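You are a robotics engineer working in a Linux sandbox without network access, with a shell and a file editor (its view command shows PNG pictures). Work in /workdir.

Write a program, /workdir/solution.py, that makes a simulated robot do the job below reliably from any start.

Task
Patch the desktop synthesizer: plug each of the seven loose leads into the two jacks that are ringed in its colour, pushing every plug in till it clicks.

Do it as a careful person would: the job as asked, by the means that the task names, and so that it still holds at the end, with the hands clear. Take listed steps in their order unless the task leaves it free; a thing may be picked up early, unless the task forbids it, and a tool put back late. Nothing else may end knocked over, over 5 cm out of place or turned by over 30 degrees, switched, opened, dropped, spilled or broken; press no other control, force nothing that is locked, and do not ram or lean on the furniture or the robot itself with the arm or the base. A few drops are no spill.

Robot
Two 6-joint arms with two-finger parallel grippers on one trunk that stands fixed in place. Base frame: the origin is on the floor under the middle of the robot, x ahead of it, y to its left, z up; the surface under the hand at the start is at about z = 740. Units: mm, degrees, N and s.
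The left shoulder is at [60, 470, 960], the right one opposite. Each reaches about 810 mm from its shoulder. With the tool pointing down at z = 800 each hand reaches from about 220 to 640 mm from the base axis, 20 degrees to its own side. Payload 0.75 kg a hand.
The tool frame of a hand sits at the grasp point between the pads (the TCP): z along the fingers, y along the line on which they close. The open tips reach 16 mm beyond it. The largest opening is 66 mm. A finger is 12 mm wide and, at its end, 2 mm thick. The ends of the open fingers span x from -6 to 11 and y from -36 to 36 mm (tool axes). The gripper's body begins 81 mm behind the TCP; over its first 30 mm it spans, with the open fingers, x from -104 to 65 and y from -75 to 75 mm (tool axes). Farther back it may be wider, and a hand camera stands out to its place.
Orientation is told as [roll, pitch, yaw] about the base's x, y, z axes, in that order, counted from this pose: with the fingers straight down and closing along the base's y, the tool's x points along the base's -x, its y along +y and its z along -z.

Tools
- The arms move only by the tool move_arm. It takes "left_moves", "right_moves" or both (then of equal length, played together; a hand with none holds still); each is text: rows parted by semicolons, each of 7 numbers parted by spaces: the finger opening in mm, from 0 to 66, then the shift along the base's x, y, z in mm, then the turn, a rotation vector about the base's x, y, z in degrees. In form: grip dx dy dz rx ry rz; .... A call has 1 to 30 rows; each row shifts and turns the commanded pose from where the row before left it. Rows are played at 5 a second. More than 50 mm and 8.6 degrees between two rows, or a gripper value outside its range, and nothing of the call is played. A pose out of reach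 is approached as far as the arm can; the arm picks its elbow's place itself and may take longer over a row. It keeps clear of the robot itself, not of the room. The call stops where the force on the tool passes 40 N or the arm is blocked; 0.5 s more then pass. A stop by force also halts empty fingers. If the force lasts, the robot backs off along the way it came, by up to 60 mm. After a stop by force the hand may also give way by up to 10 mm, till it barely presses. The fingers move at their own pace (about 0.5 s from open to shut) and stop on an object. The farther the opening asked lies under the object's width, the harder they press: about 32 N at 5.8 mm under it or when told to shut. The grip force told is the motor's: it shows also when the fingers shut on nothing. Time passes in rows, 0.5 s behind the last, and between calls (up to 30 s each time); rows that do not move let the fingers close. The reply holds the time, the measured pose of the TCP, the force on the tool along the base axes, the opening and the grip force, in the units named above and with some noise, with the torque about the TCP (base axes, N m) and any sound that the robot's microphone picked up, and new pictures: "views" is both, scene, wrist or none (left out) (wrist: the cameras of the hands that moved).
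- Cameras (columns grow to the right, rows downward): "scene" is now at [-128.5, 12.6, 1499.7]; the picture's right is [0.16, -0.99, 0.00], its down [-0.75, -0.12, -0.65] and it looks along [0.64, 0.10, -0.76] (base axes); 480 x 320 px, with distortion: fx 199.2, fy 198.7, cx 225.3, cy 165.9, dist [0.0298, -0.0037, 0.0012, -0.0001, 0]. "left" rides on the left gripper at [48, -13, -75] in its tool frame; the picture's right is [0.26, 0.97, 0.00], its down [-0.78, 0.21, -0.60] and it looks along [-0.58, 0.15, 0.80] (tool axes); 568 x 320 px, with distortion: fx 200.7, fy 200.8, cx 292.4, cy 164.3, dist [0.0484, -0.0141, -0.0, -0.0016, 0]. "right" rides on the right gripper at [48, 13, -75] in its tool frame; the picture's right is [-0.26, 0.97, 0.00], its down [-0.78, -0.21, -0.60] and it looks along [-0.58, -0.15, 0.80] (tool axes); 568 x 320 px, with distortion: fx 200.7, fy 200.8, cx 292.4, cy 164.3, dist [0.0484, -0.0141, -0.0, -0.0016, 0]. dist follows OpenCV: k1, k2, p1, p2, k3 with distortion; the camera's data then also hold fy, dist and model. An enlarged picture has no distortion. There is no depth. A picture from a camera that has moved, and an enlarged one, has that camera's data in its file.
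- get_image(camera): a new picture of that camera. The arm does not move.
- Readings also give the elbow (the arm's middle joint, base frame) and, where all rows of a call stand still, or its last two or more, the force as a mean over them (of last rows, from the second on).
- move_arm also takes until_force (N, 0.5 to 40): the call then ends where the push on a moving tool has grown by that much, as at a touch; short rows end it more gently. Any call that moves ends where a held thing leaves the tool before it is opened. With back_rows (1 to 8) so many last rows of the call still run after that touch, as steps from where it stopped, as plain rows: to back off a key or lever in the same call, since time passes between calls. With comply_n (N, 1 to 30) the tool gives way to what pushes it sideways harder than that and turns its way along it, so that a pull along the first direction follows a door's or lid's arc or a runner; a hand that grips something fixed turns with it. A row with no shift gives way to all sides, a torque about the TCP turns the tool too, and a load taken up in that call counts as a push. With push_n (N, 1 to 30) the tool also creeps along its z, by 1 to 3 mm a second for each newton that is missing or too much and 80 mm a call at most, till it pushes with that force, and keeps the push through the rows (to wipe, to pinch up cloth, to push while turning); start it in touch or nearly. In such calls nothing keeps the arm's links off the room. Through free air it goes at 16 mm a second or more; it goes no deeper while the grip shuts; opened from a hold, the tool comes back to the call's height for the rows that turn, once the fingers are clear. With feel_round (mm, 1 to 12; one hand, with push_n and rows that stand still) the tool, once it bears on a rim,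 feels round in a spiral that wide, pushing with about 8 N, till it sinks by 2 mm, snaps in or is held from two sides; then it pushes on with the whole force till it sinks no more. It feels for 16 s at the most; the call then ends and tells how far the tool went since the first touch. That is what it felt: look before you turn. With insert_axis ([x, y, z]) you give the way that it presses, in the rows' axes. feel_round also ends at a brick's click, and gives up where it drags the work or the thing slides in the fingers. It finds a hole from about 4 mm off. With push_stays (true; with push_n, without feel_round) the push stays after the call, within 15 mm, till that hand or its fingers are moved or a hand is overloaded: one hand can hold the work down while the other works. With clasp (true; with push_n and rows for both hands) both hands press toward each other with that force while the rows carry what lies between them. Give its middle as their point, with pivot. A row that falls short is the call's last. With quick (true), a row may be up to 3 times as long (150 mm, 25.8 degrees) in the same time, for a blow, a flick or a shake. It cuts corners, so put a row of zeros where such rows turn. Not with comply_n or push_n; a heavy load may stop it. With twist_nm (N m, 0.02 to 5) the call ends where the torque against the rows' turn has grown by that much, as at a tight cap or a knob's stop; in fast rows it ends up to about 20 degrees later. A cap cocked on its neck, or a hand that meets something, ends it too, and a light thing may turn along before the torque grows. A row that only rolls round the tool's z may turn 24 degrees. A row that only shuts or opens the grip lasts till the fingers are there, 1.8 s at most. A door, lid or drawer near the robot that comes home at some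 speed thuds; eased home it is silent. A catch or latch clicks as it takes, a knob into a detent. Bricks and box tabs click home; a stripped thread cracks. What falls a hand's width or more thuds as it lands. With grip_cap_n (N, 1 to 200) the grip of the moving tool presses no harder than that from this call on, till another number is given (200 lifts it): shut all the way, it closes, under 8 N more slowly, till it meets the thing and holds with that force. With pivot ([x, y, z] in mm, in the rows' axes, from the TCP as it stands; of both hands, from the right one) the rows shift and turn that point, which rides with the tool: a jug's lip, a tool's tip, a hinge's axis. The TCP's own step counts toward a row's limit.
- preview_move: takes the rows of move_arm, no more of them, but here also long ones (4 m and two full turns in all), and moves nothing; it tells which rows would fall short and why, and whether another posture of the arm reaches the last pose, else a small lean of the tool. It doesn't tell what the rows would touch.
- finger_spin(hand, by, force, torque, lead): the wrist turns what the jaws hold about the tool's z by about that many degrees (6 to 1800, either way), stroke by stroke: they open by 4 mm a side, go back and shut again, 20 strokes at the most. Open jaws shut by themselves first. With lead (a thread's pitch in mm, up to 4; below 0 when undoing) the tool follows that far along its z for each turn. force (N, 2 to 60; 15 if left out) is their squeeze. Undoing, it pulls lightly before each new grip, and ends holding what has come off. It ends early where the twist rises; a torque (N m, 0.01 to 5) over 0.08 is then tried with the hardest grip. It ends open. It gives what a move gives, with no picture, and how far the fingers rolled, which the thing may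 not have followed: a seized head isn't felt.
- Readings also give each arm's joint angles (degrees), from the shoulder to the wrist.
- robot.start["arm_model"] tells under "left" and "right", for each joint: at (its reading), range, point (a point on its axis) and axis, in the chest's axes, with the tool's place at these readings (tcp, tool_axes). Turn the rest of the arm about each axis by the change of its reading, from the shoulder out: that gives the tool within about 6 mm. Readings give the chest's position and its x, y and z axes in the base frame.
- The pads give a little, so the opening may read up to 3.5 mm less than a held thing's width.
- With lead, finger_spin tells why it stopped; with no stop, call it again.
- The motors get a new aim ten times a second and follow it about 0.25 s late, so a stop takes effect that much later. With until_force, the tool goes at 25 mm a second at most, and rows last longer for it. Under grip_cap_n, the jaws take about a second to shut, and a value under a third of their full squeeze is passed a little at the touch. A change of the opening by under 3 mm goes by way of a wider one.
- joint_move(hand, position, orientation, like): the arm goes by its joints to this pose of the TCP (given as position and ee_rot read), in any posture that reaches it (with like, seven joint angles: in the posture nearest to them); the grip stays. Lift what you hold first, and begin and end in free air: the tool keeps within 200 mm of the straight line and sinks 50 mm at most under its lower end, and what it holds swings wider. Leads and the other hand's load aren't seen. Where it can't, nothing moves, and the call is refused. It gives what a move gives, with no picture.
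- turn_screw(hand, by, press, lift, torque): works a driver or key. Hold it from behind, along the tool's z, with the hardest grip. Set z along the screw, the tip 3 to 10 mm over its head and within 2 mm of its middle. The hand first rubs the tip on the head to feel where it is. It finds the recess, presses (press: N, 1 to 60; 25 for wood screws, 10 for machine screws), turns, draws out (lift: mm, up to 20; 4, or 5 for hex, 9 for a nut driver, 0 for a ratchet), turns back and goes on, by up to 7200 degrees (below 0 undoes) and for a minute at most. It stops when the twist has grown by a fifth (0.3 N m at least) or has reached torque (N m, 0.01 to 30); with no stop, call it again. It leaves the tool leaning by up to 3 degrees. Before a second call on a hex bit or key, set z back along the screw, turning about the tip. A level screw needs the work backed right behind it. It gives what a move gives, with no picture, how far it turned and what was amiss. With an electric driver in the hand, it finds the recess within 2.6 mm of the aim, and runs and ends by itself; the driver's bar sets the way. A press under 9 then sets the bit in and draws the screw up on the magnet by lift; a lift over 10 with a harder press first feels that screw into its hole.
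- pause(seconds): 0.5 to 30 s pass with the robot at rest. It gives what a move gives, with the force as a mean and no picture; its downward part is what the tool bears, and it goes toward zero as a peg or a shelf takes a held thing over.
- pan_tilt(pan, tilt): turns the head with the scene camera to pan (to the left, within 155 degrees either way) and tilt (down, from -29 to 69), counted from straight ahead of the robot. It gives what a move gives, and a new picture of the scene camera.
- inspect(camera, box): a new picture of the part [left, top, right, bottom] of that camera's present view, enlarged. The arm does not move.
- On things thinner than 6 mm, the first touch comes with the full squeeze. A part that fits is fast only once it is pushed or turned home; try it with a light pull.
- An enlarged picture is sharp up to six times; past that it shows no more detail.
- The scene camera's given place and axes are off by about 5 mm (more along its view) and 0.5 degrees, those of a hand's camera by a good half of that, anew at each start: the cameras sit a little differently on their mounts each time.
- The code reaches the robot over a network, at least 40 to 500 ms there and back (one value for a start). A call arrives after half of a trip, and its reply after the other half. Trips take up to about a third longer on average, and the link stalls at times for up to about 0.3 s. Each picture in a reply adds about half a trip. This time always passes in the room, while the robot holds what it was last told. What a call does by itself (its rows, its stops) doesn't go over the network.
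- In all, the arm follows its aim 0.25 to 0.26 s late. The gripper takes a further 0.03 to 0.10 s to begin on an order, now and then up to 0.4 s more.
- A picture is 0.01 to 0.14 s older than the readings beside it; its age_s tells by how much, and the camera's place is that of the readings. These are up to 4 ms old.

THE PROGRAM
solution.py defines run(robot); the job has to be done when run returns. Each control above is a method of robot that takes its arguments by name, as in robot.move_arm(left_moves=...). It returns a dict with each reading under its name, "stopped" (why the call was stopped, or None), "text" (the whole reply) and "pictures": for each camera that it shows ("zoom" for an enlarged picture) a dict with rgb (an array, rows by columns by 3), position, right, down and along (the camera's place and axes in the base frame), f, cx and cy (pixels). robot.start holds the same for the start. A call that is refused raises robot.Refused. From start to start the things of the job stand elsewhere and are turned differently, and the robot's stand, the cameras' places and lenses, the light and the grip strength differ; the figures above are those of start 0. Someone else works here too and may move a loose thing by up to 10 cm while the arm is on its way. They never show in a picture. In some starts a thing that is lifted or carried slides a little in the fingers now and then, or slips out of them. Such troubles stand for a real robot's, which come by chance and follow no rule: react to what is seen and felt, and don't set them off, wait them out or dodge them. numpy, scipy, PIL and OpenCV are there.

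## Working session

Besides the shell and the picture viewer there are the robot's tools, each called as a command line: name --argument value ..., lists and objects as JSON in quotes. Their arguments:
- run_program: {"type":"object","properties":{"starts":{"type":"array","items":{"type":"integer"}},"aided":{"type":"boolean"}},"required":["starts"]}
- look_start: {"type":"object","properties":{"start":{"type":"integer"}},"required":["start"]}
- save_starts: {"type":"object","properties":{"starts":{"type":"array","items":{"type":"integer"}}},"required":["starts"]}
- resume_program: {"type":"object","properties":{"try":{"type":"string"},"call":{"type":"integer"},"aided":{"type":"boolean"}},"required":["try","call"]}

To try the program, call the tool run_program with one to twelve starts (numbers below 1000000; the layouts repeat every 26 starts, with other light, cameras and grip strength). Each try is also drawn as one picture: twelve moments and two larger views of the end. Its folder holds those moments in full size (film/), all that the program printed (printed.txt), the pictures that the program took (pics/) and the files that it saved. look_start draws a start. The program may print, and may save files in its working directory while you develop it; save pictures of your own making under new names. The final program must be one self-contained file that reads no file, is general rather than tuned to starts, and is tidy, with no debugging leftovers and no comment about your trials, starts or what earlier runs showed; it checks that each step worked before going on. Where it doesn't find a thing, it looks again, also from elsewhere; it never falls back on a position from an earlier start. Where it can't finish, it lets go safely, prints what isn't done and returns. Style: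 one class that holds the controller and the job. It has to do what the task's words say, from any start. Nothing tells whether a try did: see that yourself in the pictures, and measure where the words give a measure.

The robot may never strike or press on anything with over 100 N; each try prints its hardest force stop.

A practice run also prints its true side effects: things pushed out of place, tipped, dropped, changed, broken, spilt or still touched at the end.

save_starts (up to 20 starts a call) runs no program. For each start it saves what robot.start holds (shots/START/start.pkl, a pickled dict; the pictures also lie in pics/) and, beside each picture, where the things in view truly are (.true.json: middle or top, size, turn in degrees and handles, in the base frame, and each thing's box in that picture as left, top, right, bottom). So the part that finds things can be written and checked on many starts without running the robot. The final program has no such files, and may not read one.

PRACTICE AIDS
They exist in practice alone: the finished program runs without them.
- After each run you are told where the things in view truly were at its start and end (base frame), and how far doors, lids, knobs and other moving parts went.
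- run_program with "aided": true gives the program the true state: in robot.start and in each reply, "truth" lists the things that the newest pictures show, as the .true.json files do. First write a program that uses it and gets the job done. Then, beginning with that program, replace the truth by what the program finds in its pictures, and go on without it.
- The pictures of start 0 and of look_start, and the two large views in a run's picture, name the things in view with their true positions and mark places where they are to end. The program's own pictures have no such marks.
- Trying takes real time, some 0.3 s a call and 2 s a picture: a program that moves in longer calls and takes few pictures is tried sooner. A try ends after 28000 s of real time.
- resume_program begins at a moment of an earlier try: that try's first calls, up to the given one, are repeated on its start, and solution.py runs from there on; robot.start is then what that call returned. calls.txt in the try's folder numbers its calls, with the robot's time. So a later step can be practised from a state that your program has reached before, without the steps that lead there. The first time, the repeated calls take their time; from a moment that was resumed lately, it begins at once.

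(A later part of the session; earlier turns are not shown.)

```bash
cd /workdir && cat src/d_job.py | head -420
```

```text
class Patcher:
    """Drives the two arms and plugs the leads into the synthesizer."""

    def __init__(self, robot):
        self.robot = robot
        self.state = dict(robot.start)
        self.scene = robot.start['pictures']['scene']
        self.aim = {hand: self.pose(hand) for hand in HANDS}
        self.side = {hand: np.zeros(6) for hand in HANDS}
        self.gap = dict.fromkeys(HANDS, 66.)
        self.eye, self.mounts, self.cast = {}, {hand: [] for hand in HANDS}, {}
        for hand in HANDS:
            picture, (p, R) = robot.start['pictures'][hand], self.pose(hand)
            self.eye[hand] = R.T @ camera_axes(picture), (picture['position'] - p) @ R
        self.panel, self.rings, self.palette, self.edge = None, {}, {}, WORKSPACE[0, 0]
        self.seated, self.last_seen, self.ground = set(), {}, None
        self.busy, self.held = None, None

    # Moving.

    def call(self, tool, **arguments):
        reply = getattr(self.robot, tool)(**arguments)
        self.state.update(reply)
        return reply

    def pose(self, hand):
        R = Rotation.from_euler('xyz', self.state[hand + '_ee_rot'], degrees=True).as_matrix()
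        return np.array(self.state[hand + '_position'], float), R @ TOOL_DOWN

    def joints(self, hand):
        read = np.delete(self.state[hand + '_joint angles'], 2) * JOINT_SIGNS[hand]
        return read + np.clip(wrap(inverse(hand, *self.pose(hand)) - read), -0.05, 0.05)

    def command(self, hand, poses, gap=None, **options):
        """Plays commanded poses as rows."""
        self.gap[hand] = self.gap[hand] if gap is None else gap
        rows = []
        for p, R in poses:
            shift, spin = p - self.aim[hand][0], rotvec(R @ self.aim[hand][1].T)
            count = int(max(norm(shift) / 49.9, norm(spin) / 8.55)) + 1
            rows += [' '.join(f'{value:.4f}' for value in (self.gap[hand], *shift / count, *spin / count))] * count
            self.aim[hand] = p, R
        for k in range(0, len(rows), 30):
            reply = self.call('move_arm', **{hand + '_moves': '; '.join(rows[k:k + 30])}, **options)
            if reply['stopped']:
                self.aim[hand] = self.pose(hand)
                if 'feel_round' not in options:
                    raise Trouble(reply['stopped'])
        return reply

    def follow(self, hand, path, gap=None, speed=45., still=0):
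        """Follows a joint path, making up for the joints' sag and friction."""
        poses, last = [], path[0]
        for q in paced(hand, path, speed):
            moving = abs(q - last) > 0.03
            self.side[hand], last = np.where(moving, np.sign(q - last), self.side[hand]), np.where(moving, q, last)
            poses.append(forward(hand, q + sag(q) + self.side[hand] * FRICTION))
        self.command(hand, poses + poses[-1:] * still, gap)
        say('    miss', self.pose(hand)[0] - forward(hand, path[-1])[0], self.joints(hand))  #D

    def line(self, hand, p, R=None, **options):
        """Moves the tool straight to a pose."""
        start, axes = self.pose(hand)
        t = np.linspace(0, 1, 25)[:, None]
        spin = np.zeros(3) if R is None else rotvec(R @ axes.T)
        path = inverse(hand, start + (p - start) * t, rotmat(spin * t) @ axes)
        self.follow(hand, np.unwrap(path, period=360, axis=0), **options)

    def carry(self, hand, stations, wrist, **options):
        """Takes the held plug's middle through stations while the wrist turns; each station has its share of that turn."""
        (p, R), now = self.pose(hand), self.joints(hand)[3:]
        knots = np.array([[*p + R @ self.held[1], 0]] + [[*point, share] for point, share in stations])
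        dense = np.vstack([np.linspace(a, b, 20) for a, b in zip(knots, knots[1:])])
        self.follow(hand, steer(hand, self.held[1], dense[:, :3], now + (wrist - now) * dense[:, 3:]), **options)

    def swing(self, hand, p, R):
        """Goes by the joints to a pose in free air."""
        q = inverse(hand, p, R)
        try:
            reply = self.call('joint_move', hand=hand, position=p.tolist(), like=np.insert(q * JOINT_SIGNS[hand], 2, 0).tolist(),
                              orientation=Rotation.from_matrix(R @ TOOL_DOWN).as_euler('xyz', degrees=True).tolist())
        except self.robot.Refused:
            now, t = self.joints(hand), np.linspace(0, 1, 40)[:, None]
            start = self.pose(hand)[0]
            say('REFUSED')  #D
            return self.follow(hand, steer(hand, np.zeros(3), start + (p - start) * t, now[3:] + (q - now)[3:] * t))
        self.aim[hand] = self.pose(hand) if reply['stopped'] else (p, R)
        if reply['stopped']:
            raise Trouble(reply['stopped'])

    def park(self, hand):
        self.swing(hand, np.array([360., SHOULDER[hand][1], 1040.]), tool_axes(0., 10., 0.))

    def grip(self, hand, gap, rows=2):
        """Opens or shuts the fingers without pushing on anything."""
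        q = self.joints(hand)
        self.command(hand, [forward(hand, q + sag(q))] * rows, gap)

    def withdraw(self, hand):
        """Lets go, backs out along the fingers, rises and parks."""
        if self.gap[hand] < 20:
            self.grip(hand, 20.)
        self.held = None
        p, R = self.pose(hand)
        if p[2] < 960:
            back = p + unit(UP - R[:, 2]) * 70
            self.line(hand, back, speed=30.)
            q = self.joints(hand)
            self.follow(hand, steer(hand, np.zeros(3), np.linspace(back, [*back[:2], 1000.], 10), np.tile(q[3:], (10, 1))))
        self.park(hand)
        self.busy = None

    # Seeing.

    def zoom(self, hand, points):
        """An enlarged picture of these points from a hand's camera."""
        (p, R), (axes, eye) = self.pose(hand), self.eye[hand]
        lens = self.robot.start['pictures'][hand]
        size, uv = np.array(lens['rgb'].shape[1::-1]), pixels(lens, ((points - p) @ R - eye) @ axes)
        half = size * np.clip((np.ptp(uv, axis=0) / size).max(), 0.2, 0.98) / 2
        centre = np.clip((uv.min(0) + uv.max(0)) / 2, half, size - half)
        box = np.r_[centre - half, centre + half].astype(int).tolist()
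        return dict(self.robot.inspect(camera=hand, box=box)['pictures']['zoom'])

    def mount(self, hand):
        """How far the hand's camera sits from its given place, in tool axes."""
        return np.median(self.mounts[hand], 0) if self.mounts[hand] else np.zeros(3)

    def placed(self, hand, picture):
        return {**picture, 'position': picture['position'] + self.pose(hand)[1] @ self.mount(hand)}

    def colours(self, hand):
        return {name: colour * self.cast.get(hand, 1) for name, colour in self.palette.items()}

    def survey(self, low, high):
        """Enlarged pictures from the head that cover a part of the table."""
        uv = project(self.scene, np.array([[x, y, TABLE] for x in (low[0], high[0]) for y in (low[1], high[1])]))
        size, tile = np.array(self.scene['rgb'].shape[1::-1]), np.array([96, 64])
        first, last = np.clip(uv.min(0), 0, size - tile), np.clip(uv.max(0) - tile, 0, size - tile)
        counts = np.ceil(np.maximum(last - first, 0) / (tile - 3)).astype(int) + 1
        corners = itertools.product(*(np.linspace(a, b, n) if n > 1 else [(a + b) / 2] for a, b, n in zip(first, last, counts)))
        return [self.scene] + [self.robot.inspect(camera='scene', box=np.r_[corner, corner + tile].astype(int).tolist())
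                               ['pictures']['zoom'] for corner in corners]

    def jack(self, index, panel=None):
        axes, origin = panel or self.panel
        return origin + JACKS[index] @ axes.T

    def front_zone(self):
        return np.maximum(self.panel[1][:2] - [260, 310], WORKSPACE[0]), self.panel[1][:2] + [50, 310]

    def read_panel(self):
        """Finds the synthesizer and the colours of its rings; tells whether each colour has two."""
        self.panel, score = find_grid([self.scene])
        pictures = self.survey(*self.front_zone())
        self.panel, score = find_grid(pictures)
        colours = np.median(plan_view(pictures, self.jack(slice(None))[:, None] + circle(8.5, 24)), 1)
        hues, saturations, values = hsv(colours / colours[colours.min(1).argmax()])
        self.rings = {jack: 'white' if saturations[jack] < 0.25 else min(HUES, key=lambda name: abs(wrap(hues[jack] - HUES[name])))
                      for jack in range(len(JACKS)) if values[jack] > 0.4}
        self.palette = {name: colours[self.jacks_of(name)].mean(0) for name in set(self.rings.values())}
        x, y = self.panel[1][:2]
        self.palette['table'] = np.median(plan_view(pictures, plan_grid((x - 125, y - 300), (x - 75, y + 300), 4., TABLE)), (0, 1))
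        self.read_ground(pictures)
        self.edge = self.ground[0][np.argmax(cv2.blur(self.ground[1], (1, 9)).mean(1) > 0.6), 0, 0]
        say('panel', self.panel[1], bearing(self.panel[0][:, 0]), score, 'edge', self.edge, self.rings)  #D
        return all(len(self.jacks_of(name)) == 2 for name in [*HUES, 'white'])

    def read_ground(self, pictures):
        """Maps where the table in front of the synthesizer is bare."""
        P = plan_grid(*self.front_zone(), 2., TABLE)
        view = plan_view(pictures, P)
        wood = table_colour(view, self.palette['table'])
        likeness = np.degrees(np.arccos(np.clip(unit(view) @ unit(wood), -1, 1)))
        self.ground = P, (ramp(likeness, 6, 4) * ramp(norm(view) / norm(wood), 0.55, 0.7)).astype(np.float32)

    def jacks_of(self, name):
        return [jack for jack, ring in self.rings.items() if ring == name]

    def open_jacks(self, name):
        return [jack for jack in self.jacks_of(name) if jack not in self.seated]

    def loose_plugs(self, pictures, low, high, names):
        """For each lead, its plugs that lie on this part of the table."""
        P = plan_grid(low, high, 1., TABLE + PLUG_RADIUS)
        view, found = plan_view(pictures, P), {}
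        for name in names:
            candidates = find_plugs(lead_map(view, self.palette, name), P)
            say('  seen', name, [(round(s, 2), m.round(), round(yaw)) for s, m, yaw in candidates])  #D
            found[name] = [Plug(middle, yaw) for score, middle, yaw in candidates if score > 0.5][:len(self.open_jacks(name))]
        return found

    def find_lead(self, name):
        """The lead's loose plugs: looked for where they were last seen, then on the whole table."""
        zones = [self.front_zone(), WORKSPACE]
        pictures = self.survey(*zones[0])
        self.read_ground(pictures)
        if name in self.last_seen:
            around = np.clip(self.last_seen.pop(name)[:2] + [[-95, -150], [95, 150]], *WORKSPACE)
            zones[0] = around
        for k, zone in enumerate(zones):
            if k or not np.array_equal(zone, self.front_zone()):
                pictures = pictures + self.survey(*zone)[1:]
            plugs = self.loose_plugs(pictures, *zone, [name])[name]
            if len(plugs) == len(self.open_jacks(name)):
                break
        return plugs

    def spot_plug(self, hand, name, plug, reach):
        """The lying plug as the hand's camera sees it, within reach of where it is expected."""
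        (p, R), gap = self.pose(hand), self.state[hand + '_finger_gap']
        tips = p + finger_points(gap + 28)[:, 2] @ R.T
        picture = self.zoom(hand, np.vstack([plug.middle + circle(reach + 32, 8), tips]))
        mount = fit_fingers(picture, p, R, gap) if gap > 35 else None
        if mount is not None:
            self.mounts[hand].append(mount)
            say('   mount', mount)  #D
        note('spot', picture=picture, hand=hand, name=name, plug=tuple(plug), reach=reach, pose=(p, R), gap=gap, mount=self.mount(hand), palette=self.palette)  #D
        picture = self.placed(hand, picture)
        self.cast[hand] = table_colour(picture['rgb'], self.colours(hand)['table']) / self.palette['table']
        maps = lead_map(picture['rgb'], self.colours(hand), name)
        if reach > 10:
            P = plan_grid(plug.middle - reach - 45, plug.middle + reach + 45, 1., plug.middle[2])
            found = [Plug(middle, yaw) for _, middle, yaw in find_plugs(sample(maps, project(picture, P)), P)
                     if norm(middle - plug.middle) < reach and abs(wrap(yaw - plug.yaw)) < 25]
            if not found:
                raise Trouble('the plug is not where it was seen')
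            plug = min(found, key=lambda other: norm(other.middle - plug.middle))
        middle, spin, misfit = fit_plug(picture, maps[..., 0], plug.middle, lying(plug.yaw), 6.)
        say('   spot', middle, plug.yaw + spin, 'misfit', misfit)  #D
        draw(picture, middle, lying(plug.yaw + spin))  #D
        if misfit > 0.7:
            raise Trouble('the plug does not show clearly')
        return Plug(middle, plug.yaw + spin)

    def spot_held(self, hand, name, picture):
        """Corrects where the plug sits between the fingers."""
        (p, R), (axes, middle) = self.pose(hand), self.held
        colour = lead_map(picture['rgb'], self.colours(hand), name)[..., 0]
        seen, spin, misfit = fit_plug(picture, colour, p + R @ middle, R @ axes, 6., start=-2., depth=0.5)
        say('   held', ((seen - p) @ R - middle) @ axes, spin, 'misfit', misfit)  #D
        draw(picture, seen, R @ axes @ turn(2, spin))  #D
        if misfit < 0.5:
            self.held = axes, (seen - p) @ R
        return misfit < 0.5

    def spot_panel(self, hand, name, jack, panel, spread):
        """The panel's pose as the hand's camera sees it."""
        (p, R), pivot = self.pose(hand), self.jack(jack, panel)
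        picture = self.zoom(hand, np.vstack([pivot + circle(55, 8), p + R @ self.held[1] - R[:, 0] * 12]))
        note('panel', picture=picture, hand=hand, name=name, jack=jack, panel=panel, spread=spread, pose=(p, R), held=self.held, mount=self.mount(hand), palette=self.colours(hand), seated=set(self.seated), rings=self.rings)  #D
        picture = self.placed(hand, picture)
        maps = ring_maps(picture['rgb'], self.colours(hand))
        spread = np.repeat(spread, 3)
        panel = seek_rings(picture, maps, self.rings, panel, pivot, spread)
        panel, count = fit_rings(picture, maps, self.rings, panel, pivot, spread)
        say('   panel', self.jack(jack, panel) - pivot, rotvec(panel[0] @ self.panel[0].T), 'count', count)  #D
        draw_rings(picture, panel)  #D
        if count < 40:
            raise Trouble('the rings do not show clearly')
        return panel, picture

    # Planning.

    def obstacles(self, plug=None):
        """Boxes to keep clear of; what stands farther out than a plug is taken to be tall."""
        boxes = [(*self.panel, (-49, -155, -PANEL_HEIGHT), (79, 155, 0)), (*self.panel, (52, -140, 0), (72, 140, 20)),
                 (np.eye(3), 0, (-500, -900, 0), (STAND_FRONT, 900, STAND_TOP))]
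        boxes += [(*self.panel, JACKS[jack] - [5.5, 5.5, 0], JACKS[jack] + [5.5, 5.5, FRONT - TAIL]) for jack in self.seated]
        if plug and abs(plug.middle[1] - self.panel[1][1]) > 170:
            near = max(plug.middle[0] + 55, self.panel[1][0] + 20)
            boxes.append((np.eye(3), 0, (near, plug.middle[1] - 250, 0), (1200, plug.middle[1] + 250, TABLE + 190)))
        return boxes

    def grasp_costs(self, hand, middles, yaws, boxes, grasps=GRASPS):
        """Costs of having the fingers round lying plugs (rows) with each grasp (columns)."""
        tilt, roll, lean = grasps.T
        p, R = tool_pose(holding(tilt, roll), middles[:, None], lying(yaws[:, None], lean))
        return pose_cost(hand, p, R, 24., boxes) + 0.15 * (lean != 0)

    def pick_costs(self, hand, plug):
        R = tool_axes(0., *GRASPS.T)
        sight = (R @ unit(grip_point(R) - self.eye[hand][1])[..., None])[..., 0]
        costs = self.grasp_costs(hand, plug.middle[None], np.array([plug.yaw]), self.obstacles(plug))[0]
        return costs + ramp(np.degrees(np.arccos(-sight[:, 2])), 25, 60) ** 2 * 3

    def jack_cost(self, hand, tilt, jack):
        """The least cost of seating a plug in this jack, and the fingers' azimuth on the panel for it."""
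        azimuths = np.arange(-100, 101, 5.)
        p, R = tool_pose(holding(tilt, 180.), self.jack(jack) + UP * FRONT, self.panel[0] @ standing(azimuths))
        q = inverse(hand, p, R)
        lever = np.cross(R[:, :, 2], UP)[:, None] @ (turn(2, q[:, 0]) @ turn(1, q[:, 1] + q[:, 2]))[:, :, 2:]
        costs = pose_cost(hand, p, R, 14., self.obstacles()) + 2 * lever.ravel() ** 2
        return costs.min(), azimuths[costs.argmin()]

    def plan_plugging(self, name, plugs):
        """The best way to plug in one of these plugs from where it lies: cost, hand, plug, grasp, jack, azimuth."""
        best = (np.inf,)
        for hand, jack in itertools.product(HANDS, self.open_jacks(name)):
            seating = {tilt: self.jack_cost(hand, tilt, jack) for tilt in set(GRASPS[PLUGGING, 0])}
            for plug in plugs:
                slack = [norm((other.middle - self.jack(jack))[:2]) for other in plugs if other is not plug]
                picking = self.pick_costs(hand, plug)
                for k in np.flatnonzero(PLUGGING & (picking < 3) & (max(slack, default=0) < SLACK)):
                    cost, azimuth = seating[GRASPS[k, 0]]
                    cost += picking[k] + 0.5 * (JACKS[jack, 0] > 0) + abs(GRASPS[k, 0] - 40) / 30
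                    best = min(best, (cost, hand, plug, GRASPS[k], jack, azimuth), key=lambda plan: plan[0])
        return best

    def spot_costs(self, name, middles, yaws):
        """Costs of laying a plug at these places, to be plugged in from there."""
        P, bare = self.ground
        footprint = middles[:, None] + patch(np.arange(-24, 31, 6), np.arange(-15, 16, 5)) @ np.swapaxes(turn(2, yaws), 1, 2)
        clutter = 1 - sample(bare, (footprint - P[0, 0])[..., 1::-1] / 2).mean(1)
        distance = norm(middles[:, None, :2] - self.jack(self.jacks_of(name))[:, :2]).min(1)
        costs = 4 * clutter + (np.maximum(distance - 120, 0) / 50) ** 2 + (np.maximum(self.edge + 45 - middles[:, 0], 0) / 20) ** 2
        plain = GRASPS[PLUGGING & (GRASPS[:, 0] == 40)]
        return costs + np.min([self.grasp_costs(hand, middles, yaws, self.obstacles()[:3], plain).min(1) for hand in HANDS], 0)

    def plan_laying(self, name, plugs):
        """The best way to lay the lead before the synthesizer: cost, hand, plug, grasp, place, and where its mate is to land."""
        axes, origin = self.panel
        u, v, turns = np.array(list(itertools.product(np.arange(-75., -150, -12), np.arange(-240., 241, 30),
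                                                      (-110, -90, -70, 70, 90, 110)))).T
        middles = origin + np.c_[u, v, np.full(len(u), PLUG_RADIUS - PANEL_HEIGHT)] @ axes.T
        yaws = turns + bearing(axes[:, 0])
        costs = self.spot_costs(name, middles, yaws)
        landings = [None] * len(costs)
        if len(self.open_jacks(name)) == 2:
            span = (v[:, None] - v) * np.sign(turns)[:, None]
            pairs = np.where((turns == -90 * np.sign(turns)[:, None]) & (span >= 240) & (span <= 300),
                             costs + (300 - span) / 200 + ((u[:, None] - u) / 40) ** 2, np.inf)
            costs, landings = costs + pairs.min(1), middles[pairs.argmin(1)]
        else:
            mate = self.jack([jack for jack in self.jacks_of(name) if jack in self.seated][0])
            costs += (np.maximum(norm((middles + TAIL * heading(yaws) - mate)[:, :2]) - 150, 0) / 30) ** 2
            costs += 1 - (heading(yaws) * unit(middles - mate)).sum(1)
        chosen, best = np.argsort(costs)[:80], (np.inf,)
        for hand in HANDS:
            picking = np.array([self.pick_costs(hand, plug) for plug in plugs])
            if np.isfinite(picking).any():
                laying = self.grasp_costs(hand, middles[chosen], yaws[chosen], self.obstacles()[:3])
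                totals = picking[:, None] + laying + costs[chosen, None]
                i, j, k = np.unravel_index(totals.argmin(), totals.shape)
                plan = totals[i, j, k], hand, plugs[i], GRASPS[k], Plug(middles[chosen[j]], yaws[chosen[j]]), landings[chosen[j]]
                best = min(best, plan, key=lambda plan: plan[0])
        return best

    # The job.

    def pick(self, hand, name, plug, grasp):
        """Takes a lying plug, coming down along the camera's line of sight. Gives the table's height as the arm reads it."""
        self.busy = hand
        held = holding(*grasp[:2])
        seen = plug  #D
        for distance, gap, reach in ((65, 44., 36.), (20, 26., 6.), (-4, 24., None)):
            p, R = tool_pose(held, plug.middle, lying(plug.yaw, grasp[2]))
            sight = R @ unit(grip_point(R) - self.eye[hand][1] - self.mount(hand))
            if distance > 50:
                high = np.r_[(p - sight * 110)[:2], 1000.]
                self.swing(hand, *forward(hand, steer(hand, np.zeros(3), high, inverse(hand, p - sight * 110, R)[3:])))
            self.line(hand, p - sight * distance, R, gap=gap, speed=45. if distance > 50 else 15.)
            if reach:
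                plug = self.spot_plug(hand, name, plug, reach)
        say('   offset', plug.middle - seen.middle, 'touch', self.pose(hand)[0] - p)  #D
        self.command(hand, [self.aim[hand]] * 3, 0.)
        say('   gap', self.state[hand + '_finger_gap'])  #D
        if not 7.5 < self.state[hand + '_finger_gap'] < 13:
            raise Trouble('the fingers have not closed on the plug')
        self.held = held
        p, R = self.pose(hand)
        picture = self.zoom(hand, p + R @ held[1] + circle(30, 8))
        note('held', picture=picture, hand=hand, name=name, pose=(p, R), held=held, mount=self.mount(hand), palette=self.colours(hand))  #D
        self.spot_held(hand, name, self.placed(hand, picture))
        return (p + R @ held[1])[2] - PLUG_RADIUS

    def check_hold(self, hand):
        if not 7.5 < self.state[hand + '_finger_gap'] < 13:
            self.held = None
            raise Trouble('the plug has slipped out')

    def lay(self, hand, place, lean, landing, table):
        """Lays the held plug down; a loose mate is first lifted clear and let down at the landing."""
        p, R = self.pose(hand)
        start, goal = p + R @ self.held[1], np.r_[place.middle[:2], table + PLUG_RADIUS]
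        p, R = tool_pose(self.held, goal, lying(place.yaw, lean))
        wrist = inverse(hand, p + UP * 40, R)[3:]
        if landing is None:
            level = max(start[2], goal[2]) + 75
            self.carry(hand, [(np.r_[start[:2], level], 0), (np.r_[goal[:2], level], 1)], wrist, speed=35.)
        else:
            top = TABLE + LEAD_HANG + 100
            over = np.r_[(landing + heading(place.yaw) * 30)[:2], top]
            self.carry(hand, [(np.r_[start[:2], top], 0)], wrist)
            self.carry(hand, [(over, 1)], wrist, speed=30., still=3)
            self.check_hold(hand)
            peek('over')  #D
            self.carry(hand, [(over - UP * 105, 0), (goal + UP * 40, 0)], wrist, speed=25.)
        self.check_hold(hand)
        self.line(hand, p - UP * 4, R, speed=15.)

    def tip(self, hand, jack, panel):
        """The held plug's tip from the jack, in the panel's axes."""
        p, R = self.pose(hand)
        return (p + R @ (self.held[1] + TIP * self.held[0][:, 0]) - self.jack(jack, panel)) @ panel[0]

    def plug_in(self, hand, name, jack, azimuth):
        """Stands the held plug over the jack by the hand's camera and pushes it in till it clicks."""
        def hover(height):
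            return tool_pose(self.held, self.jack(jack, panel) + panel[0][:, 2] * (height + TIP), panel[0] @ standing(azimuth))

        panel = self.panel
        (p, R), (now, axes) = hover(50), self.pose(hand)
        start, goal = now + axes @ self.held[1], p + R @ self.held[1]
        lifted = start + (goal - start) * [0.15, 0.15, 1]
        self.carry(hand, [(start + UP * 30, 0), (lifted, 0.1), (goal, 1)], inverse(hand, p, R)[3:], speed=35.)
        self.check_hold(hand)
        panel, picture = self.spot_panel(hand, name, jack, panel, (10., 2.5))
```

```bash
cd /workdir && cat src/d_job.py | tail -n +421; cat src/z_dev.py; cat tools/lib.py; cat last.sh
```

```text
        for attempt in range(3):
            self.line(hand, *hover(12), speed=15.)
            panel, picture = self.spot_panel(hand, name, jack, panel, (2., 0.7))
            self.spot_held(hand, name, picture)
            for _ in range(2):
                self.line(hand, *hover(3), speed=5.)
                say('   tip', self.tip(hand, jack, panel))  #D
                if norm(self.tip(hand, jack, panel)[:2]) < 1.5:
                    break
            down = (-panel[0][:, 2]).tolist()
            reply = self.command(hand, [self.aim[hand]] * 2, push_n=12, feel_round=5, insert_axis=down)
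            self.aim[hand] = self.pose(hand)
            say('   felt', reply['text'].split('\n')[-2:], reply.get(f'the {hand} tool went since the first touch'), self.tip(hand, jack, panel), self.joints(hand))  #D
            self.check_hold(hand)
            panel, picture = self.spot_panel(hand, name, jack, panel, (2., 0.7))  #D
            say('   end', self.tip(hand, jack, panel))  #D
            if 'snap' in str(reply.get('heard')):
                self.seated.add(jack)
                return
        raise Trouble('the plug has not clicked in')

    def advance(self, name):
        """Does the next step for a lead: plugs in one end, or lays the lead where that can be done."""
        plugs = self.find_lead(name)
        if not plugs:
            raise Trouble('no loose plug is to be seen')
        cost, *plan = self.plan_plugging(name, plugs) if len(plugs) == len(self.open_jacks(name)) else (np.inf,)
        say(' plugging', cost, plan)  #D
        if np.isfinite(cost):
            hand, plug, grasp, jack, azimuth = plan
            self.pick(hand, name, plug, grasp)
            self.plug_in(hand, name, jack, azimuth)
        else:
            cost, *plan = self.plan_laying(name, plugs)
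            say(' laying', cost, plan)  #D
            if not np.isfinite(cost):
                raise Trouble('no hand can take its plug')
            hand, plug, grasp, place, landing = plan
            self.lay(hand, place, grasp[2], landing, self.pick(hand, name, plug, grasp))
        self.withdraw(hand)

    def order(self):
        """The leads in the order of work: what lies before the synthesizer, then from the front row to the back."""
        found = self.loose_plugs(self.survey(*WORKSPACE), *WORKSPACE, [*HUES, 'white'])
        self.last_seen = {name: np.mean([plug.middle for plug in plugs], 0) for name, plugs in found.items() if plugs}
        aside = {name: abs(self.last_seen.get(name, self.panel[1])[1] - self.panel[1][1]) > 150 for name in found}
        return sorted(found, key=lambda name: (aside[name], JACKS[self.jacks_of(name), 0].sum(), JACKS[self.jacks_of(name), 1].sum()))

    def run(self):
        for hand in HANDS:
            self.park(hand)
        self.scene = self.call('pan_tilt', pan=0, tilt=52)['pictures']['scene']
        if not restore(self):  #D
            self.read_panel()
            self.names = self.order()
        for name in self.names[:LIMIT]:
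            for _ in range(6):
                if not self.open_jacks(name):
                    break
                keep(self, name)  #D
                try:
                    self.advance(name)
                except Trouble as trouble:
                    print(f'{name} lead: {trouble}')
                    if self.busy:
                        self.withdraw(self.busy)
        keep(self, 'end')  #D
        self.survey(*self.front_zone())


def run(robot):
    robot = Counted(robot)  #D
    Patcher(robot).run()
    finish()  #D


import sys, pickle, base64, time
np.set_printoptions(precision=1, suppress=True, linewidth=220, legacy='1.25')
NOTES, DRAWN, DEV = [], [], {'calls': 0, 'n': 0}
class Counted:
    def __init__(s, robot):
        s._r = robot; DEV['robot'] = s; DEV['out'] = sys.stdout; sys.stdout = open('out.txt', 'w', buffering=1); DEV['calls'] = BASE; DEV['time'] = 0; DEV['t0'] = time.time()
    def __getattr__(s, k):
        v = getattr(s._r, k)
        if k in ('start', 'Refused'): return v
        def f(**a):
            DEV['calls'] += 1; r = v(**a); DEV['time'] = r.get('time', DEV['time'])
            if r.get('heard'): say('   heard', r['heard'], k)
            return r
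        return f
def say(*a): print(f"{DEV['calls']:4d}", *[round(float(x), 2) if isinstance(x, (float, np.floating)) else x for x in a])
def note(kind, **k):
    k['picture'] = dict(k['picture']); k['picture']['rgb'] = cv2.imencode('.png', k['picture']['rgb'])[1]
    pickle.dump((kind, DEV['calls'], k), open('notes.pkl', 'ab'))
def overlay(picture):
    if DEV.get('last') is not picture['rgb']: DEV['last'] = picture['rgb']; DEV['im'] = picture['rgb'][:, :, ::-1].copy()
    return DEV['im']
def dots(picture, P, colour):
    im = overlay(picture)
    for u, v in project(picture, P):
        if abs(u) + abs(v) < 9000: cv2.circle(im, (int(u * 4), int(v * 4)), 4, colour, -1, cv2.LINE_AA, 2)
    cv2.imwrite(f"v{DEV['calls']:04d}.jpg", im)
def draw(picture, middle, axes):
    dots(picture, middle + np.array([[a, b, 0] for a in (-13, 0, 13) for b in (-5.5, 5.5)] + [[TIP, 0, 0], [TAIL, 0, 0]]) @ axes.T, (255, 255, 0))
def draw_rings(picture, panel):
    dots(picture, (JACKS[:, None] + circle(RING, 10)).reshape(-1, 3) @ panel[0].T + panel[1], (255, 0, 255))
def peek(tag):
    if PEEK: DEV['robot'].inspect(camera='scene', box=[120, 20, 360, 180]); say('  peek', tag)
KEYS = ('panel', 'rings', 'palette', 'edge', 'seated', 'last_seen', 'mounts', 'cast', 'names')
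def keep(job, name):
    say(f"== {name} t={DEV['time']} real={time.time() - DEV['t0']:.0f} seated={sorted(job.seated)}")
    pickle.dump({k: getattr(job, k) for k in KEYS}, open(f"state{DEV['calls']:04d}.pkl", 'wb'))
def restore(job):
    if RESUME: job.__dict__.update(pickle.loads(base64.b64decode(RESUME)))
    return bool(RESUME)
def finish():
    lines = open('out.txt').read().split('\n'); sys.stdout = DEV['out']
    print('\n'.join([l[:110] for l in lines if l and not l[:4].strip().isdigit()] + [l for l in lines if '== end' in l]))
import sys,pickle,glob,time,json
for f in ('a_math','b_kin','c_see'): exec(open(f'/workdir/src/{f}.py').read())
np.set_printoptions(precision=2,suppress=True,linewidth=200)
def load(path):
    path=path.replace('.png','').replace('.json','')
    c=json.load(open(path+'.json')); c={k:(np.array(v) if isinstance(v,list) else v) for k,v in c.items()}
    c['rgb']=cv2.imread(path+'.png')[:,:,::-1].copy(); return c
def pose_of(r,h): return np.array(r[h+'_position'],float), Rotation.from_euler('xyz',r[h+'_ee_rot'],degrees=True).as_matrix()@TOOL_DOWN
def tile(ims,n):
    h=max(i.shape[0] for i in ims); w=max(i.shape[1] for i in ims)
    ims=[np.pad(i,((0,h-i.shape[0]),(0,w-i.shape[1]),(0,0))) for i in ims]; ims+=[ims[0]*0]*(-len(ims)%n)
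    return np.vstack([np.hstack(ims[i:i+n]) for i in range(0,len(ims),n)])
def notes(run):
    out=[]; f=open(f'/workdir/runs/{run}/notes.pkl','rb')
    while True:
        try: kind,call,k=pickle.load(f)
        except EOFError: return out
        for key in ('picture','side'):
            if key in k: k[key]['rgb']=cv2.imdecode(k[key]['rgb'],1)
        out.append((kind,call,k))
#!/bin/bash
ls -d /workdir/runs/* | tail -1
```

```bash
cd /workdir && ls runs tools tmp | head -120; cat tools/t_fit.py; cat runs/018_start0/out.txt | cut -c1-220
```

```text
runs:
002_start1
004_start0
005_start0
006_start0
007_start0
008_start0
009_start0
010_start0
011_start0
012_start0
013_start0
013_start1
013_start2
014_start0
015_start0
015_start11
015_start14
015_start18
015_start22
015_start3
015_start4
015_start5
015_start7
015_start9
016_start19
017_start2
017_start6
018_start0

tmp:
a.png
an.py
b.png
g0.png
g5.png
m.png
m0.png
m1.png
m2.png
sag.pkl

tools:
cat.py
lib.py
mont.py
mosaic.py
t2.py
t3.py
t_col.py
t_det.py
t_dim.py
t_f3.py
t_fing.py
t_fing2.py
t_fit.py
t_map.py
t_panel.py
t_plan.py
t_sag.py
exec(open('/workdir/tools/lib.py').read())
N=notes(sys.argv[1]); A={h:np.eye(3)*0.02 for h in HANDS}; B={h:np.zeros(3) for h in HANDS}
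for kind,call,k in N:
    if kind=='spot':
        p,R=k['pose']; c=k['picture']; g=round(k['gap']/2)*2
        for f in finger_points(g):
            d=sight_finger(c,p+f[:12]@R.T)
            if d is not None:
                d=d@R; M=np.eye(3)-np.outer(d,d); A[k['hand']]+=M; B[k['hand']]+=M@(f[2]-(c['position']-p)@R)
                #print(call,k['hand'],M@(f[2]-(c['position']-p)@R))
mount={h:np.linalg.solve(A[h],B[h]) for h in HANDS}; print(mount)
ims=[]
for kind,call,k in N:
    if kind=='spot' and (call<25 or call>80):
        p,R=k['pose']; c=dict(k['picture']); c['position']=c['position']+R@mount[k['hand']]
        maps=lead_map(c['rgb'],k['palette'],k['name']); m,yaw=k['plug']
        if k['reach']>10:
            P=plan_grid(m-80,m+80,1.,m[2]); F=find_plugs(sample(maps,project(c,P)),P); _,m,yaw=min(F,key=lambda f:norm(f[1]-m))
        else: m,yaw=last
        t=time.time(); ax,mid,ag=fit_plug([(c,maps[...,0],finger_mask(c,p+finger_points(k['gap'])[:,:16]@R.T))],lying(yaw),m,(6,6,8,12,5)); last=mid,bearing(ax[:,0])
        print(call,mid,'yaw %.1f pitch %.1f'%(bearing(ax[:,0]),-np.degrees(np.arcsin(ax[2,0]))),ag,'dist %.1f'%norm(mid-c['position']),round(time.time()-t,2))
        im=c['rgb'][:,:,::-1].copy()
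        for u,v in project(c,plug_rim(c['position'],mid[None],ax[None,:,0],np.zeros(1),0)[0][0]): cv2.circle(im,(int(u*4),int(v*4)),4,(255,0,255),-1,cv2.LINE_AA,2)
        ims.append(im)
cv2.imwrite('tmp/a.png',tile(ims[:12],3))
ims=[]
for kind,call,k in N:
    if kind=='held':
        p,R=k['pose']; c=dict(k['picture']); c['position']=c['position']+R@mount[k['hand']]
        maps=lead_map(c['rgb'],k['palette'],k['name']); ax0,m0=k['held']
        F=p+finger_points(10)[:,:20]@R.T; near=F[[int(((c['position']-p)@R)[1]>0)]]
        sh=finger_mask(c,near)
        ax,mid,ag=fit_plug([(c,maps[...,0],sh)],R@ax0,p+R@m0,(6,2,8,12 if call==137 else 1,2))
        print(call,((mid-p)@R-m0)@ax0,rotvec((R@ax0).T@ax),ag)
        im=(c['rgb'][:,:,::-1]*(0.6+0.9*sh[...,None])).clip(0,255).astype(np.uint8).copy()
        for u,v in project(c,plug_rim(c['position'],mid[None],ax[None,:,0],np.zeros(1),0)[0][0]): cv2.circle(im,(int(u*4),int(v*4)),4,(255,0,255),-1,cv2.LINE_AA,2)
        for u,v in project(c,F[:,:12].reshape(-1,3)): cv2.circle(im,(int(u*4),int(v*4)),6,(0,255,255),-1,cv2.LINE_AA,2)
        ims+=[im]
cv2.imwrite('tmp/a.png',tile(ims,3))
   5 panel [446. -14. 783.] 7.5 0.43 edge 276.0 {0: 'red', 1: 'green', 3: 'blue', 5: 'green', 6: 'purple', 8: 'white', 10: 'yellow', 11: 'red', 12: 'orange', 13: 'yellow', 14: 'blue', 15: 'orange', 16: 'purple', 17: 'whi
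  13   seen red [(1.0, array([ 493., -498.,  745.]), -160), (0.91, array([ 483., -456.,  745.]), -152)]
  13   seen orange [(1.0, array([365., 366., 745.]), -30), (1.0, array([384., 401., 745.]), -30)]
  13   seen yellow [(1.0, array([344., 296., 745.]), -21), (0.96, array([328., 260., 745.]), -24)]
  13   seen green [(0.86, array([ 470., -230.,  745.]), -160), (0.81, array([ 486., -267.,  745.]), -156), (0.4, array([657.,  50., 745.]), 170), (0.32, array([610.,   5., 745.]), -154)]
  13   seen blue [(1.0, array([309., -51., 745.]), 70), (1.0, array([347., -65., 745.]), 70)]
  13   seen purple [(0.85, array([526., 200., 745.]), 21), (0.84, array([510., 237., 745.]), 26)]
  13   seen white [(0.92, array([ 409., -407.,  745.]), -166), (0.74, array([ 394., -368.,  745.]), -160), (0.32, array([ 412., -366.,  745.]), -160)]
  13 == blue t=4.7 real=10 seated=[]
  16   seen blue [(1.0, array([308., -51., 745.]), 70), (1.0, array([346., -66., 745.]), 70)]
  16  plugging 0.61 ['right', Plug(middle=array([346.2, -65.7, 745.3]), yaw=70.0), array([ 35., 180.,  12.]), 3, 25.0]
  18     miss [ 0.2 -1.2 -1. ] [ 40.9  27.3 111.3  63.1  28.6 101. ]
  19    spot [346.7 -56.2 733.7] 66.8 misfit 0.04
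  20     miss [-0.5 -1.1 -2.1] [ 45.2  35.5 111.   81.4  21.8  87.3]
  21    spot [343.6 -58.6 732.4] 66.04 misfit 0.05
blue lead: stopped in row 3 (right hand): the force on the tool passed its limit at 47 N (the readings are from after the stop); the commanded pose is now the measured one
  23     miss [6.6 4.8 6. ] [ 43.1  23.6 116.   71.9  23.9  97.3]
  24     miss [2.9 3.5 9.6] [ 43.3  -1.3 119.9  72.7  23.9  97. ]
  25 == blue t=21.9 real=22 seated=[]
  27   seen blue [(1.0, array([309., -50., 745.]), 70), (1.0, array([346., -65., 745.]), 70)]
  27  plugging 0.62 ['right', Plug(middle=array([346.4, -65. , 745.3]), yaw=70.0), array([ 35., 180.,  12.]), 3, 25.0]
  29     miss [-1.6 -0.2 -1.7] [ 41.3  27.4 111.4  63.4  28.4 101. ]
  30    spot [346.7 -56.  733.2] 66.99 misfit 0.04
  31     miss [-0.9  0.1 -1.8] [ 45.3  35.6 110.8  81.3  22.1  87.2]
  32    spot [343.7 -58.8 732.7] 65.9 misfit 0.05
blue lead: stopped in row 3 (right hand): the force on the tool passed its limit at 42 N (the readings are from after the stop); the commanded pose is now the measured one
  34     miss [4.  3.9 4.8] [ 43.2  23.8 116.2  73.2  23.8  96.5]
  35     miss [4.6 3.3 9.1] [ 43.1  -0.8 119.6  74.   23.7  95.8]
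  36 == blue t=36.3 real=32 seated=[]
  38   seen blue [(1.0, array([309., -51., 745.]), 70), (1.0, array([346., -65., 745.]), 70)]
  38  plugging 0.62 ['right', Plug(middle=array([346.4, -65. , 745.3]), yaw=70.0), array([ 35., 180.,  12.]), 3, 25.0]
  40     miss [-1.4  1.   1.4] [ 41.4  27.1 111.1  62.4  28.6 102.1]
  41    spot [346.9 -56.  733.7] 66.97 misfit 0.04
  42     miss [-1.2  0.9 -0.7] [ 45.4  35.4 110.9  82.2  22.   86.8]
  43    spot [343.7 -58.9 733.1] 66.22 misfit 0.05
blue lead: stopped in row 3 (right hand): the force on the tool passed its limit at 44 N (the readings are from after the stop); the commanded pose is now the measured one
  45     miss [4.7 2.3 8.2] [ 43.1  23.  116.5  72.   23.8  96.8]
  46     miss [ 5.1  3.9 11.9] [ 43.1  -1.1 119.1  71.7  24.1  97.5]
  47 == blue t=50.5 real=43 seated=[]
  49   seen blue [(1.0, array([309., -51., 745.]), 70), (1.0, array([346., -65., 745.]), 70)]
  49  plugging 0.62 ['right', Plug(middle=array([346.4, -65. , 745.3]), yaw=70.0), array([ 35., 180.,  12.]), 3, 25.0]
  51     miss [-2.  -1.   0.2] [ 41.3  27.  111.7  63.1  28.3 101.2]
  52    spot [346.9 -55.9 733.4] 66.78 misfit 0.04
  53     miss [ 0.1 -1.1 -1.8] [ 45.1  35.6 110.8  81.4  22.1  87.2]
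  54    spot [343.6 -58.5 733. ] 66.07 misfit 0.05
blue lead: stopped in row 3 (right hand): the force on the tool passed its limit at 47 N (the readings are from after the stop); the commanded pose is now the measured one
  56     miss [3.9 4.2 6.5] [ 43.1  23.3 116.5  72.2  23.8  96.8]
  57     miss [ 3.7  3.9 10.5] [ 43.2  -1.3 119.4  70.9  23.8  98.6]
  58 == blue t=64.7 real=56 seated=[]
  60   seen blue [(1.0, array([309., -51., 745.]), 70), (1.0, array([346., -65., 745.]), 70)]
  60  plugging 0.62 ['right', Plug(middle=array([346.4, -65. , 745.3]), yaw=70.0), array([ 35., 180.,  12.]), 3, 25.0]
  62     miss [-2.6 -1.4 -0.5] [ 41.2  27.  111.9  63.8  28.3 100.5]
  63    spot [346.8 -56.  733.6] 66.86 misfit 0.04
  64     miss [-1.2 -1.3 -1.8] [ 45.2  35.4 111.2  82.3  21.8  86.3]
  65    spot [343.6 -59.1 733.4] 66.27 misfit 0.05
blue lead: stopped in row 3 (right hand): the force on the tool passed its limit at 44 N (the readings are from after the stop); the commanded pose is now the measured one
  67     miss [3.7 4.3 7.2] [ 43.2  23.2 116.5  72.4  24.2  96.8]
  68     miss [2.8 4.8 9.7] [ 43.3  -1.1 119.4  71.5  24.4  98.4]
  69 == blue t=78.6 real=69 seated=[]
  71   seen blue [(1.0, array([309., -50., 745.]), 70), (1.0, array([346., -65., 745.]), 70)]
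  71  plugging 0.62 ['right', Plug(middle=array([346.4, -65. , 745.3]), yaw=70.0), array([ 35., 180.,  12.]), 3, 25.0]
  73     miss [ 0.4 -2.8 -2.5] [ 40.8  27.4 111.5  63.7  28.4 100.2]
  74    spot [346.5 -55.4 732. ] 66.98 misfit 0.03
  75     miss [ 0.3 -1.8 -2.4] [ 45.1  35.9 110.8  81.7  22.1  86.8]
  76    spot [343.1 -58.2 732. ] 66.26 misfit 0.04
blue lead: stopped in row 3 (right hand): the force on the tool passed its limit at 46 N (the readings are from after the stop); the commanded pose is now the measured one
  78     miss [5.4 4.2 7.1] [ 42.6  23.5 116.1  72.8  24.4  96. ]
  79     miss [ 4.   1.8 10.2] [ 42.7  -1.3 119.7  72.1  24.2  96.9]
  80 == green t=92.8 real=83 seated=[]
  83   seen green [(0.97, array([ 487., -266.,  745.]), -160), (0.77, array([ 470., -228.,  745.]), -151)]
  83  plugging inf []
  83  laying 0.37 ['right', Plug(middle=array([ 470.2, -228.3,  745.3]), yaw=-150.8727613350783), array([-15.,   0.,  12.]), Plug(middle=array([ 363.5, -145.9,  745.3]), yaw=-62.5), array([324.4, 151.5, 745.3])]
  85     miss [ 0.5 -0.7 -0.6] [  36.5   30.7   96.4  -20.6   40.9 -160.1]
  86    spot [ 465.  -210.8  735.7] -154.43 misfit 0.06
  87     miss [-1.1 -1.2 -1.2] [  38.9   37.1   97.5  -25.5   35.8 -148.9]
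  88    spot [ 462.1 -213.2  733.5] -154.09 misfit 0.08
  89     miss [ 4.1  4.5 19.3] [  39.2   37.1   99.4  -28.9   33.1 -145.4]
  89    offset [ -8.1  15.2 -11.8] touch [ 3.4  3.8 15.4]
  90    gap 10.0
  91    held [-0.9 -0.9 -0.1] 2.73 misfit 0.18
  92     miss [-3.2  1.7  5.1] [  40.1  -11.6   97.3  -28.9   32.6 -145.5]
  94     miss [1.1 0.5 1.4] [61.4 21.7 59.1 23.6 30.2 83.5]
  95   peek over
  96     miss [ 1.9  0.1 -3.1] [ 41.6  26.3 110.7  24.1  29.9  83.1]
  97     miss [0.6 0.4 6.2] [ 41.5  31.1 111.4  30.2  24.7  76. ]
  99     miss [-0.1 -1.6 -1.3] [ 40.1  20.5 112.6  22.9  33.7  83. ]
 100     miss [ 3.  -0.7  5.2] [ 39.8  -4.8 115.1  23.1  34.3  83. ]
 101 == green t=128.0 real=139 seated=[]
 103   seen green [(1.0, array([347.,  89., 745.]), 60), (0.61, array([ 367., -160.,  745.]), -63)]
 103  plugging 0.17 ['right', Plug(middle=array([ 366.6, -160.3,  745.3]), yaw=-63.09005052147667), array([ 40., 180.,   0.]), 5, 65.0]
 105     miss [ 1.9  2.5 -2.4] [ 63.   44.8  78.5 -31.8  84.1 -42.8]
 106    spot [ 361.9 -145.   728.6] -59.24 misfit 0.05
 107     miss [ 1.2  0.7 -1.6] [ 63.5  52.   77.4 -33.7  77.5 -41.9]
 108    spot [ 363. -149.  725.] -60.47 misfit 0.08
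 109     miss [-1.4  8.9 18.7] [ 63.5  53.7  75.8 -34.6  77.9 -40.6]
 109    offset [ -3.6  11.3 -20.3] touch [-0.6  8.4 14.9]
green lead: stopped in row 1 (right hand): the force on the tool passed its limit at 40 N (the readings are from after the stop); the commanded pose is now the measured one
 112     miss [4.1 3.4 4.4] [ 65.8  48.1  71.  -33.6  86.8 -43.9]
 113     miss [0.8 7.  9.3] [ 66.6  22.6  75.1 -34.2  87.3 -44.3]
 114 == green t=142.9 real=156 seated=[]
 116   seen green [(1.0, array([346.,  88., 745.]), 60), (0.76, array([ 370., -155.,  745.]), -70)]
 116  plugging 0.17 ['right', Plug(middle=array([ 370. , -155.2,  745.3]), yaw=-69.99999999999999), array([ 40., 180.,   0.]), 5, 65.0]
 118     miss [ 2.8 -2.1 -0.2] [ 61.2  47.7  72.  -28.9  89.4 -40.8]
 119    spot [ 365.9 -142.2  728.1] -60.58 misfit 0.06
 120     miss [ 0.4 -0.2 -1. ] [ 63.1  53.2  74.9 -33.1  79.4 -42. ]
 121    spot [ 367.2 -145.9  723.7] -62.54 misfit 0.08
 122     miss [-4.5  6.3 20. ] [ 63.1  54.6  73.8 -33.6  79.5 -40.1]
 122    offset [ -2.8   9.3 -21.6] touch [-3.7  5.9 16.1]
green lead: stopped in row 1 (right hand): the force on the tool passed its limit at 40 N (the readings are from after the stop); the commanded pose is now the measured one
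 125     miss [3.8 5.1 4.5] [ 65.4  49.7  67.9 -32.7  88.7 -43.7]
 126     miss [2.7 5.8 9. ] [ 65.8  23.9  72.8 -33.2  88.8 -44.3]
 127 == green t=158.1 real=172 seated=[]
 129   seen green [(0.95, array([352.,  90., 745.]), 60), (0.84, array([ 376., -144.,  745.]), -60)]
 129  plugging 0.17 ['right', Plug(middle=array([ 376.2, -143.6,  745.3]), yaw=-59.99999999999999), array([ 40., 180.,   0.]), 5, 65.0]
 131     miss [ 1.3 -1.2  0.8] [ 63.2  45.7  75.7 -32.9  84.2 -46. ]
 132    spot [ 372.8 -129.3  725.9] -54.4 misfit 0.05
 133     miss [-0.5  0.2 -0.3] [ 64.1  53.5  74.6 -35.7  77.  -45.4]
 134    spot [ 373.1 -132.6  726.8] -54.88 misfit 0.07
 135     miss [-4.7  6.4 17.2] [ 64.3  54.4  74.3 -36.7  76.6 -44.1]
 135    offset [ -3.1  11.  -18.5] touch [-3.8  6.  13.3]
 136    gap 10.0
 137    held [ 2.2  0.9 -0.1] -3.92 misfit 0.08
 138     miss [-0.3 -0.1 -2.1] [  40.2   27.3  103.    79.2   24.7 -100.8]
 139    panel [ 1.8  6.5 -3. ] [-0.9 -1.3 -2.3] count 218
 140     miss [-0.6 -1.1 -1.2] [  42.    32.4  103.7   96.    20.4 -116.6]
 141    panel [-2.6 -2.  -1.6] [-1.6 -0.9 -2.2] count 332
 141    held [-0.1 -0.4 -0. ] -4.14 misfit 0.14
 142     miss [-0.6 -0.2 -0.5] [  42.1   33.4  103.8   97.    20.3 -117.8]
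 142    tip [-0.7 -0.1  2.5]
 143    felt ['head pan, tilt: [0.0, 52.0]', 'stops so far: 8, the hardest at 47 N'] [-1.3, -8.1, -7.2] [-2.4 -5.6 -8.2] [  41.4   34.4  106.6  111.3   22.7 -133.1]
 144    panel [-1.6 -1.1 -2.3] [-2.1 -0.5 -1.9] count 258
 144    end [-0.6 -4.7 -5.9]
 145     miss [  3.9 -12.7  -9.3] [  41.    32.7  104.6   92.1   19.9 -113.6]
 146    panel [2.2 1.1 2.8] [-1.5 -1.  -2.1] count 306
 146    held [-6.7  1.6 -0. ] -12.53 misfit 0.15
 147     miss [  9.3 -13.6  -3.7] [  40.8   34.1  104.5  100.    19.6 -121.7]
 147    tip [  8.1 -15.1  -1.3]
 148     miss [  9.9 -13.7  -3.4] [  40.7   34.1  104.5  100.2   19.7 -121.5]
 148    tip [  8.6 -15.1  -1. ]
 149    felt ['stops so far: 8, the hardest at 47 N', 'stopped in row 2 (right hand): it sank and bears again, or is held from two sides; the commanded pose is now the measured one'] [0.3, -6.0, -16.6] [  7.1 -16.3 -20.2
 150    panel [-3.5 -0.2 -3.7] [-2.4 -0.1 -1.8] count 123
 150    end [ 10.8 -16.3 -16.6]
 151     miss [3.9 2.9 5.4] [  42.4   33.2  102.7   93.    20.2 -113.6]
 152    panel [3.6 0.5 3.8] [-1.6 -1.  -2.2] count 338
 152    held [-7.6  2.7 -0.1] -20.56 misfit 0.27
 153     miss [3.6 2.2 9. ] [  42.5   34.4  103.8  103.6   20.2 -124.8]
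 153    tip [ 4.5  1.9 12.2]
 154     miss [3.  3.3 9.7] [  42.6   34.4  103.8  104.1   20.4 -124.8]
 154    tip [ 3.9  3.3 12.9]
 155    felt ['head pan, tilt: [0.0, 52.0]', 'stops so far: 8, the hardest at 47 N'] [-1.8, -5.5, -2.8] [ -0.2  -0.8 -14.3] [  41.6   38.2  106.2  120.8   25.7 -143.7]
 156    panel [-3.8 -0.7 -3.6] [-2.3 -0.1 -1.7] count 128
 156    end [  3.9  -0.6 -10.7]
green lead: the plug has not clicked in
 158     miss [  4.4 -15.8 -16.5] [  37.2   26.7  114.5  107.7   23.6 -131.4]
 159     miss [  7.5 -16.3 -14.9] [  37.2    8.7  116.9  107.5   22.9 -131.4]
 160 == green t=241.7 real=344 seated=[]
 162   seen green [(1.0, array([360.,  87., 745.]), 80), (0.33, array([462., -60., 745.]), 10)]
 170   seen green [(1.0, array([360.,  87., 745.]), 80), (0.4, array([657.,  50., 745.]), 170), (0.32, array([462., -61., 745.]), 11), (0.32, array([610.,   5., 745.]), -153)]
 170  plugging inf []
 170  laying 0.64 ['left', Plug(middle=array([360. ,  86.6, 745.3]), yaw=80.0), array([ 35., 180., -12.]), Plug(middle=array([324.4, 151.5, 745.3]), yaw=97.5), array([ 363.5, -145.9,  745.3])]
 172     miss [-1.1  2.  -0.6] [-66.7  53.2  59.9  27.3  92.4  24.3]
 173    spot [354.1 103.2 735.8] 83.56 misfit 0.04
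 174     miss [ 0.6  1.9 -1. ] [-64.3  57.9  61.7  27.1  87.4  20.7]
 175    spot [357.5 102.6 738.1] 83.94 misfit 0.04
 176     miss [-8.9  0.8 13.1] [-64.1  59.9  59.3  27.1  89.   21.5]
 176    offset [-2.5 16.  -7.2] touch [-7.6  1.1  9.4]
 177    gap 9.2
 178    held [ 0.  -0.3 -0.1] 5.23 misfit 0.1
 179     miss [ 1.5  2.7 -1.6] [-64.    9.2  57.   27.6  88.   21. ]
 180     miss [  0.8  -3.9 -14.8] [-70.   26.3  46.4  26.4  55.8  -4.5]
 181   peek over
 182     miss [-2.8  1.1 -1.7] [-61.9  31.3 101.3  26.7  55.4  -5.1]
 183     miss [0.  0.4 4.8] [-61.6  52.5  74.5  21.8  84.2   8.6]
 185     miss [-0.9  0.9 -4.3] [-63.   48.7  68.3  21.7  94.2  11. ]
 186     miss [-0.3 -0.2 -0.2] [-63.1  23.   72.9  21.9  94.5  11.1]
 187 == green t=273.6 real=402 seated=[]
 189   seen green [(0.89, array([338., 131., 745.]), 100)]
 197   seen green [(0.86, array([338., 130., 745.]), 100), (0.39, array([657.,  50., 745.]), 170), (0.32, array([610.,   5., 745.]), -153)]
 197  plugging inf []
 197  laying 0.52 ['left', Plug(middle=array([338. , 130.3, 745.3]), yaw=100.0), array([-15.,   0.,   0.]), Plug(middle=array([312.5, 150. , 745.3]), yaw=77.5), array([ 363.5, -145.9,  745.3])]
 199     miss [-0.3 -1.8 -0.1] [ -47.4   25.8  104.3  -13.4   37.8 -137.8]
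 200    spot [335.6 135.2 739. ] 97.68 misfit 0.05
 201     miss [-1.2  1.  -0.1] [ -46.8   30.   109.7  -17.8   29.3 -129.9]
 202    spot [338.5 136.1 739.8] 97.19 misfit 0.07
 203     miss [-1.1 -2.  11.6] [ -46.2   31.2  110.5  -20.9   27.4 -125.6]
 203    offset [ 0.5  5.8 -5.5] touch [-1.7 -1.2  7.7]
green lead: stopped in row 1 (left hand): the force on the tool passed its limit at 48 N (the readings are from after the stop); the commanded pose is now the measured one
 206     miss [ 7.2 -5.6  6.5] [ -45.6   20.6  109.5  -17.1   38.2 -129.8]
 207     miss [ 8.1 -4.4 11.6] [ -45.3   -4.7  112.7  -17.6   37.8 -129.2]
 208 == end t=291.6 real=430 seated=[]
```

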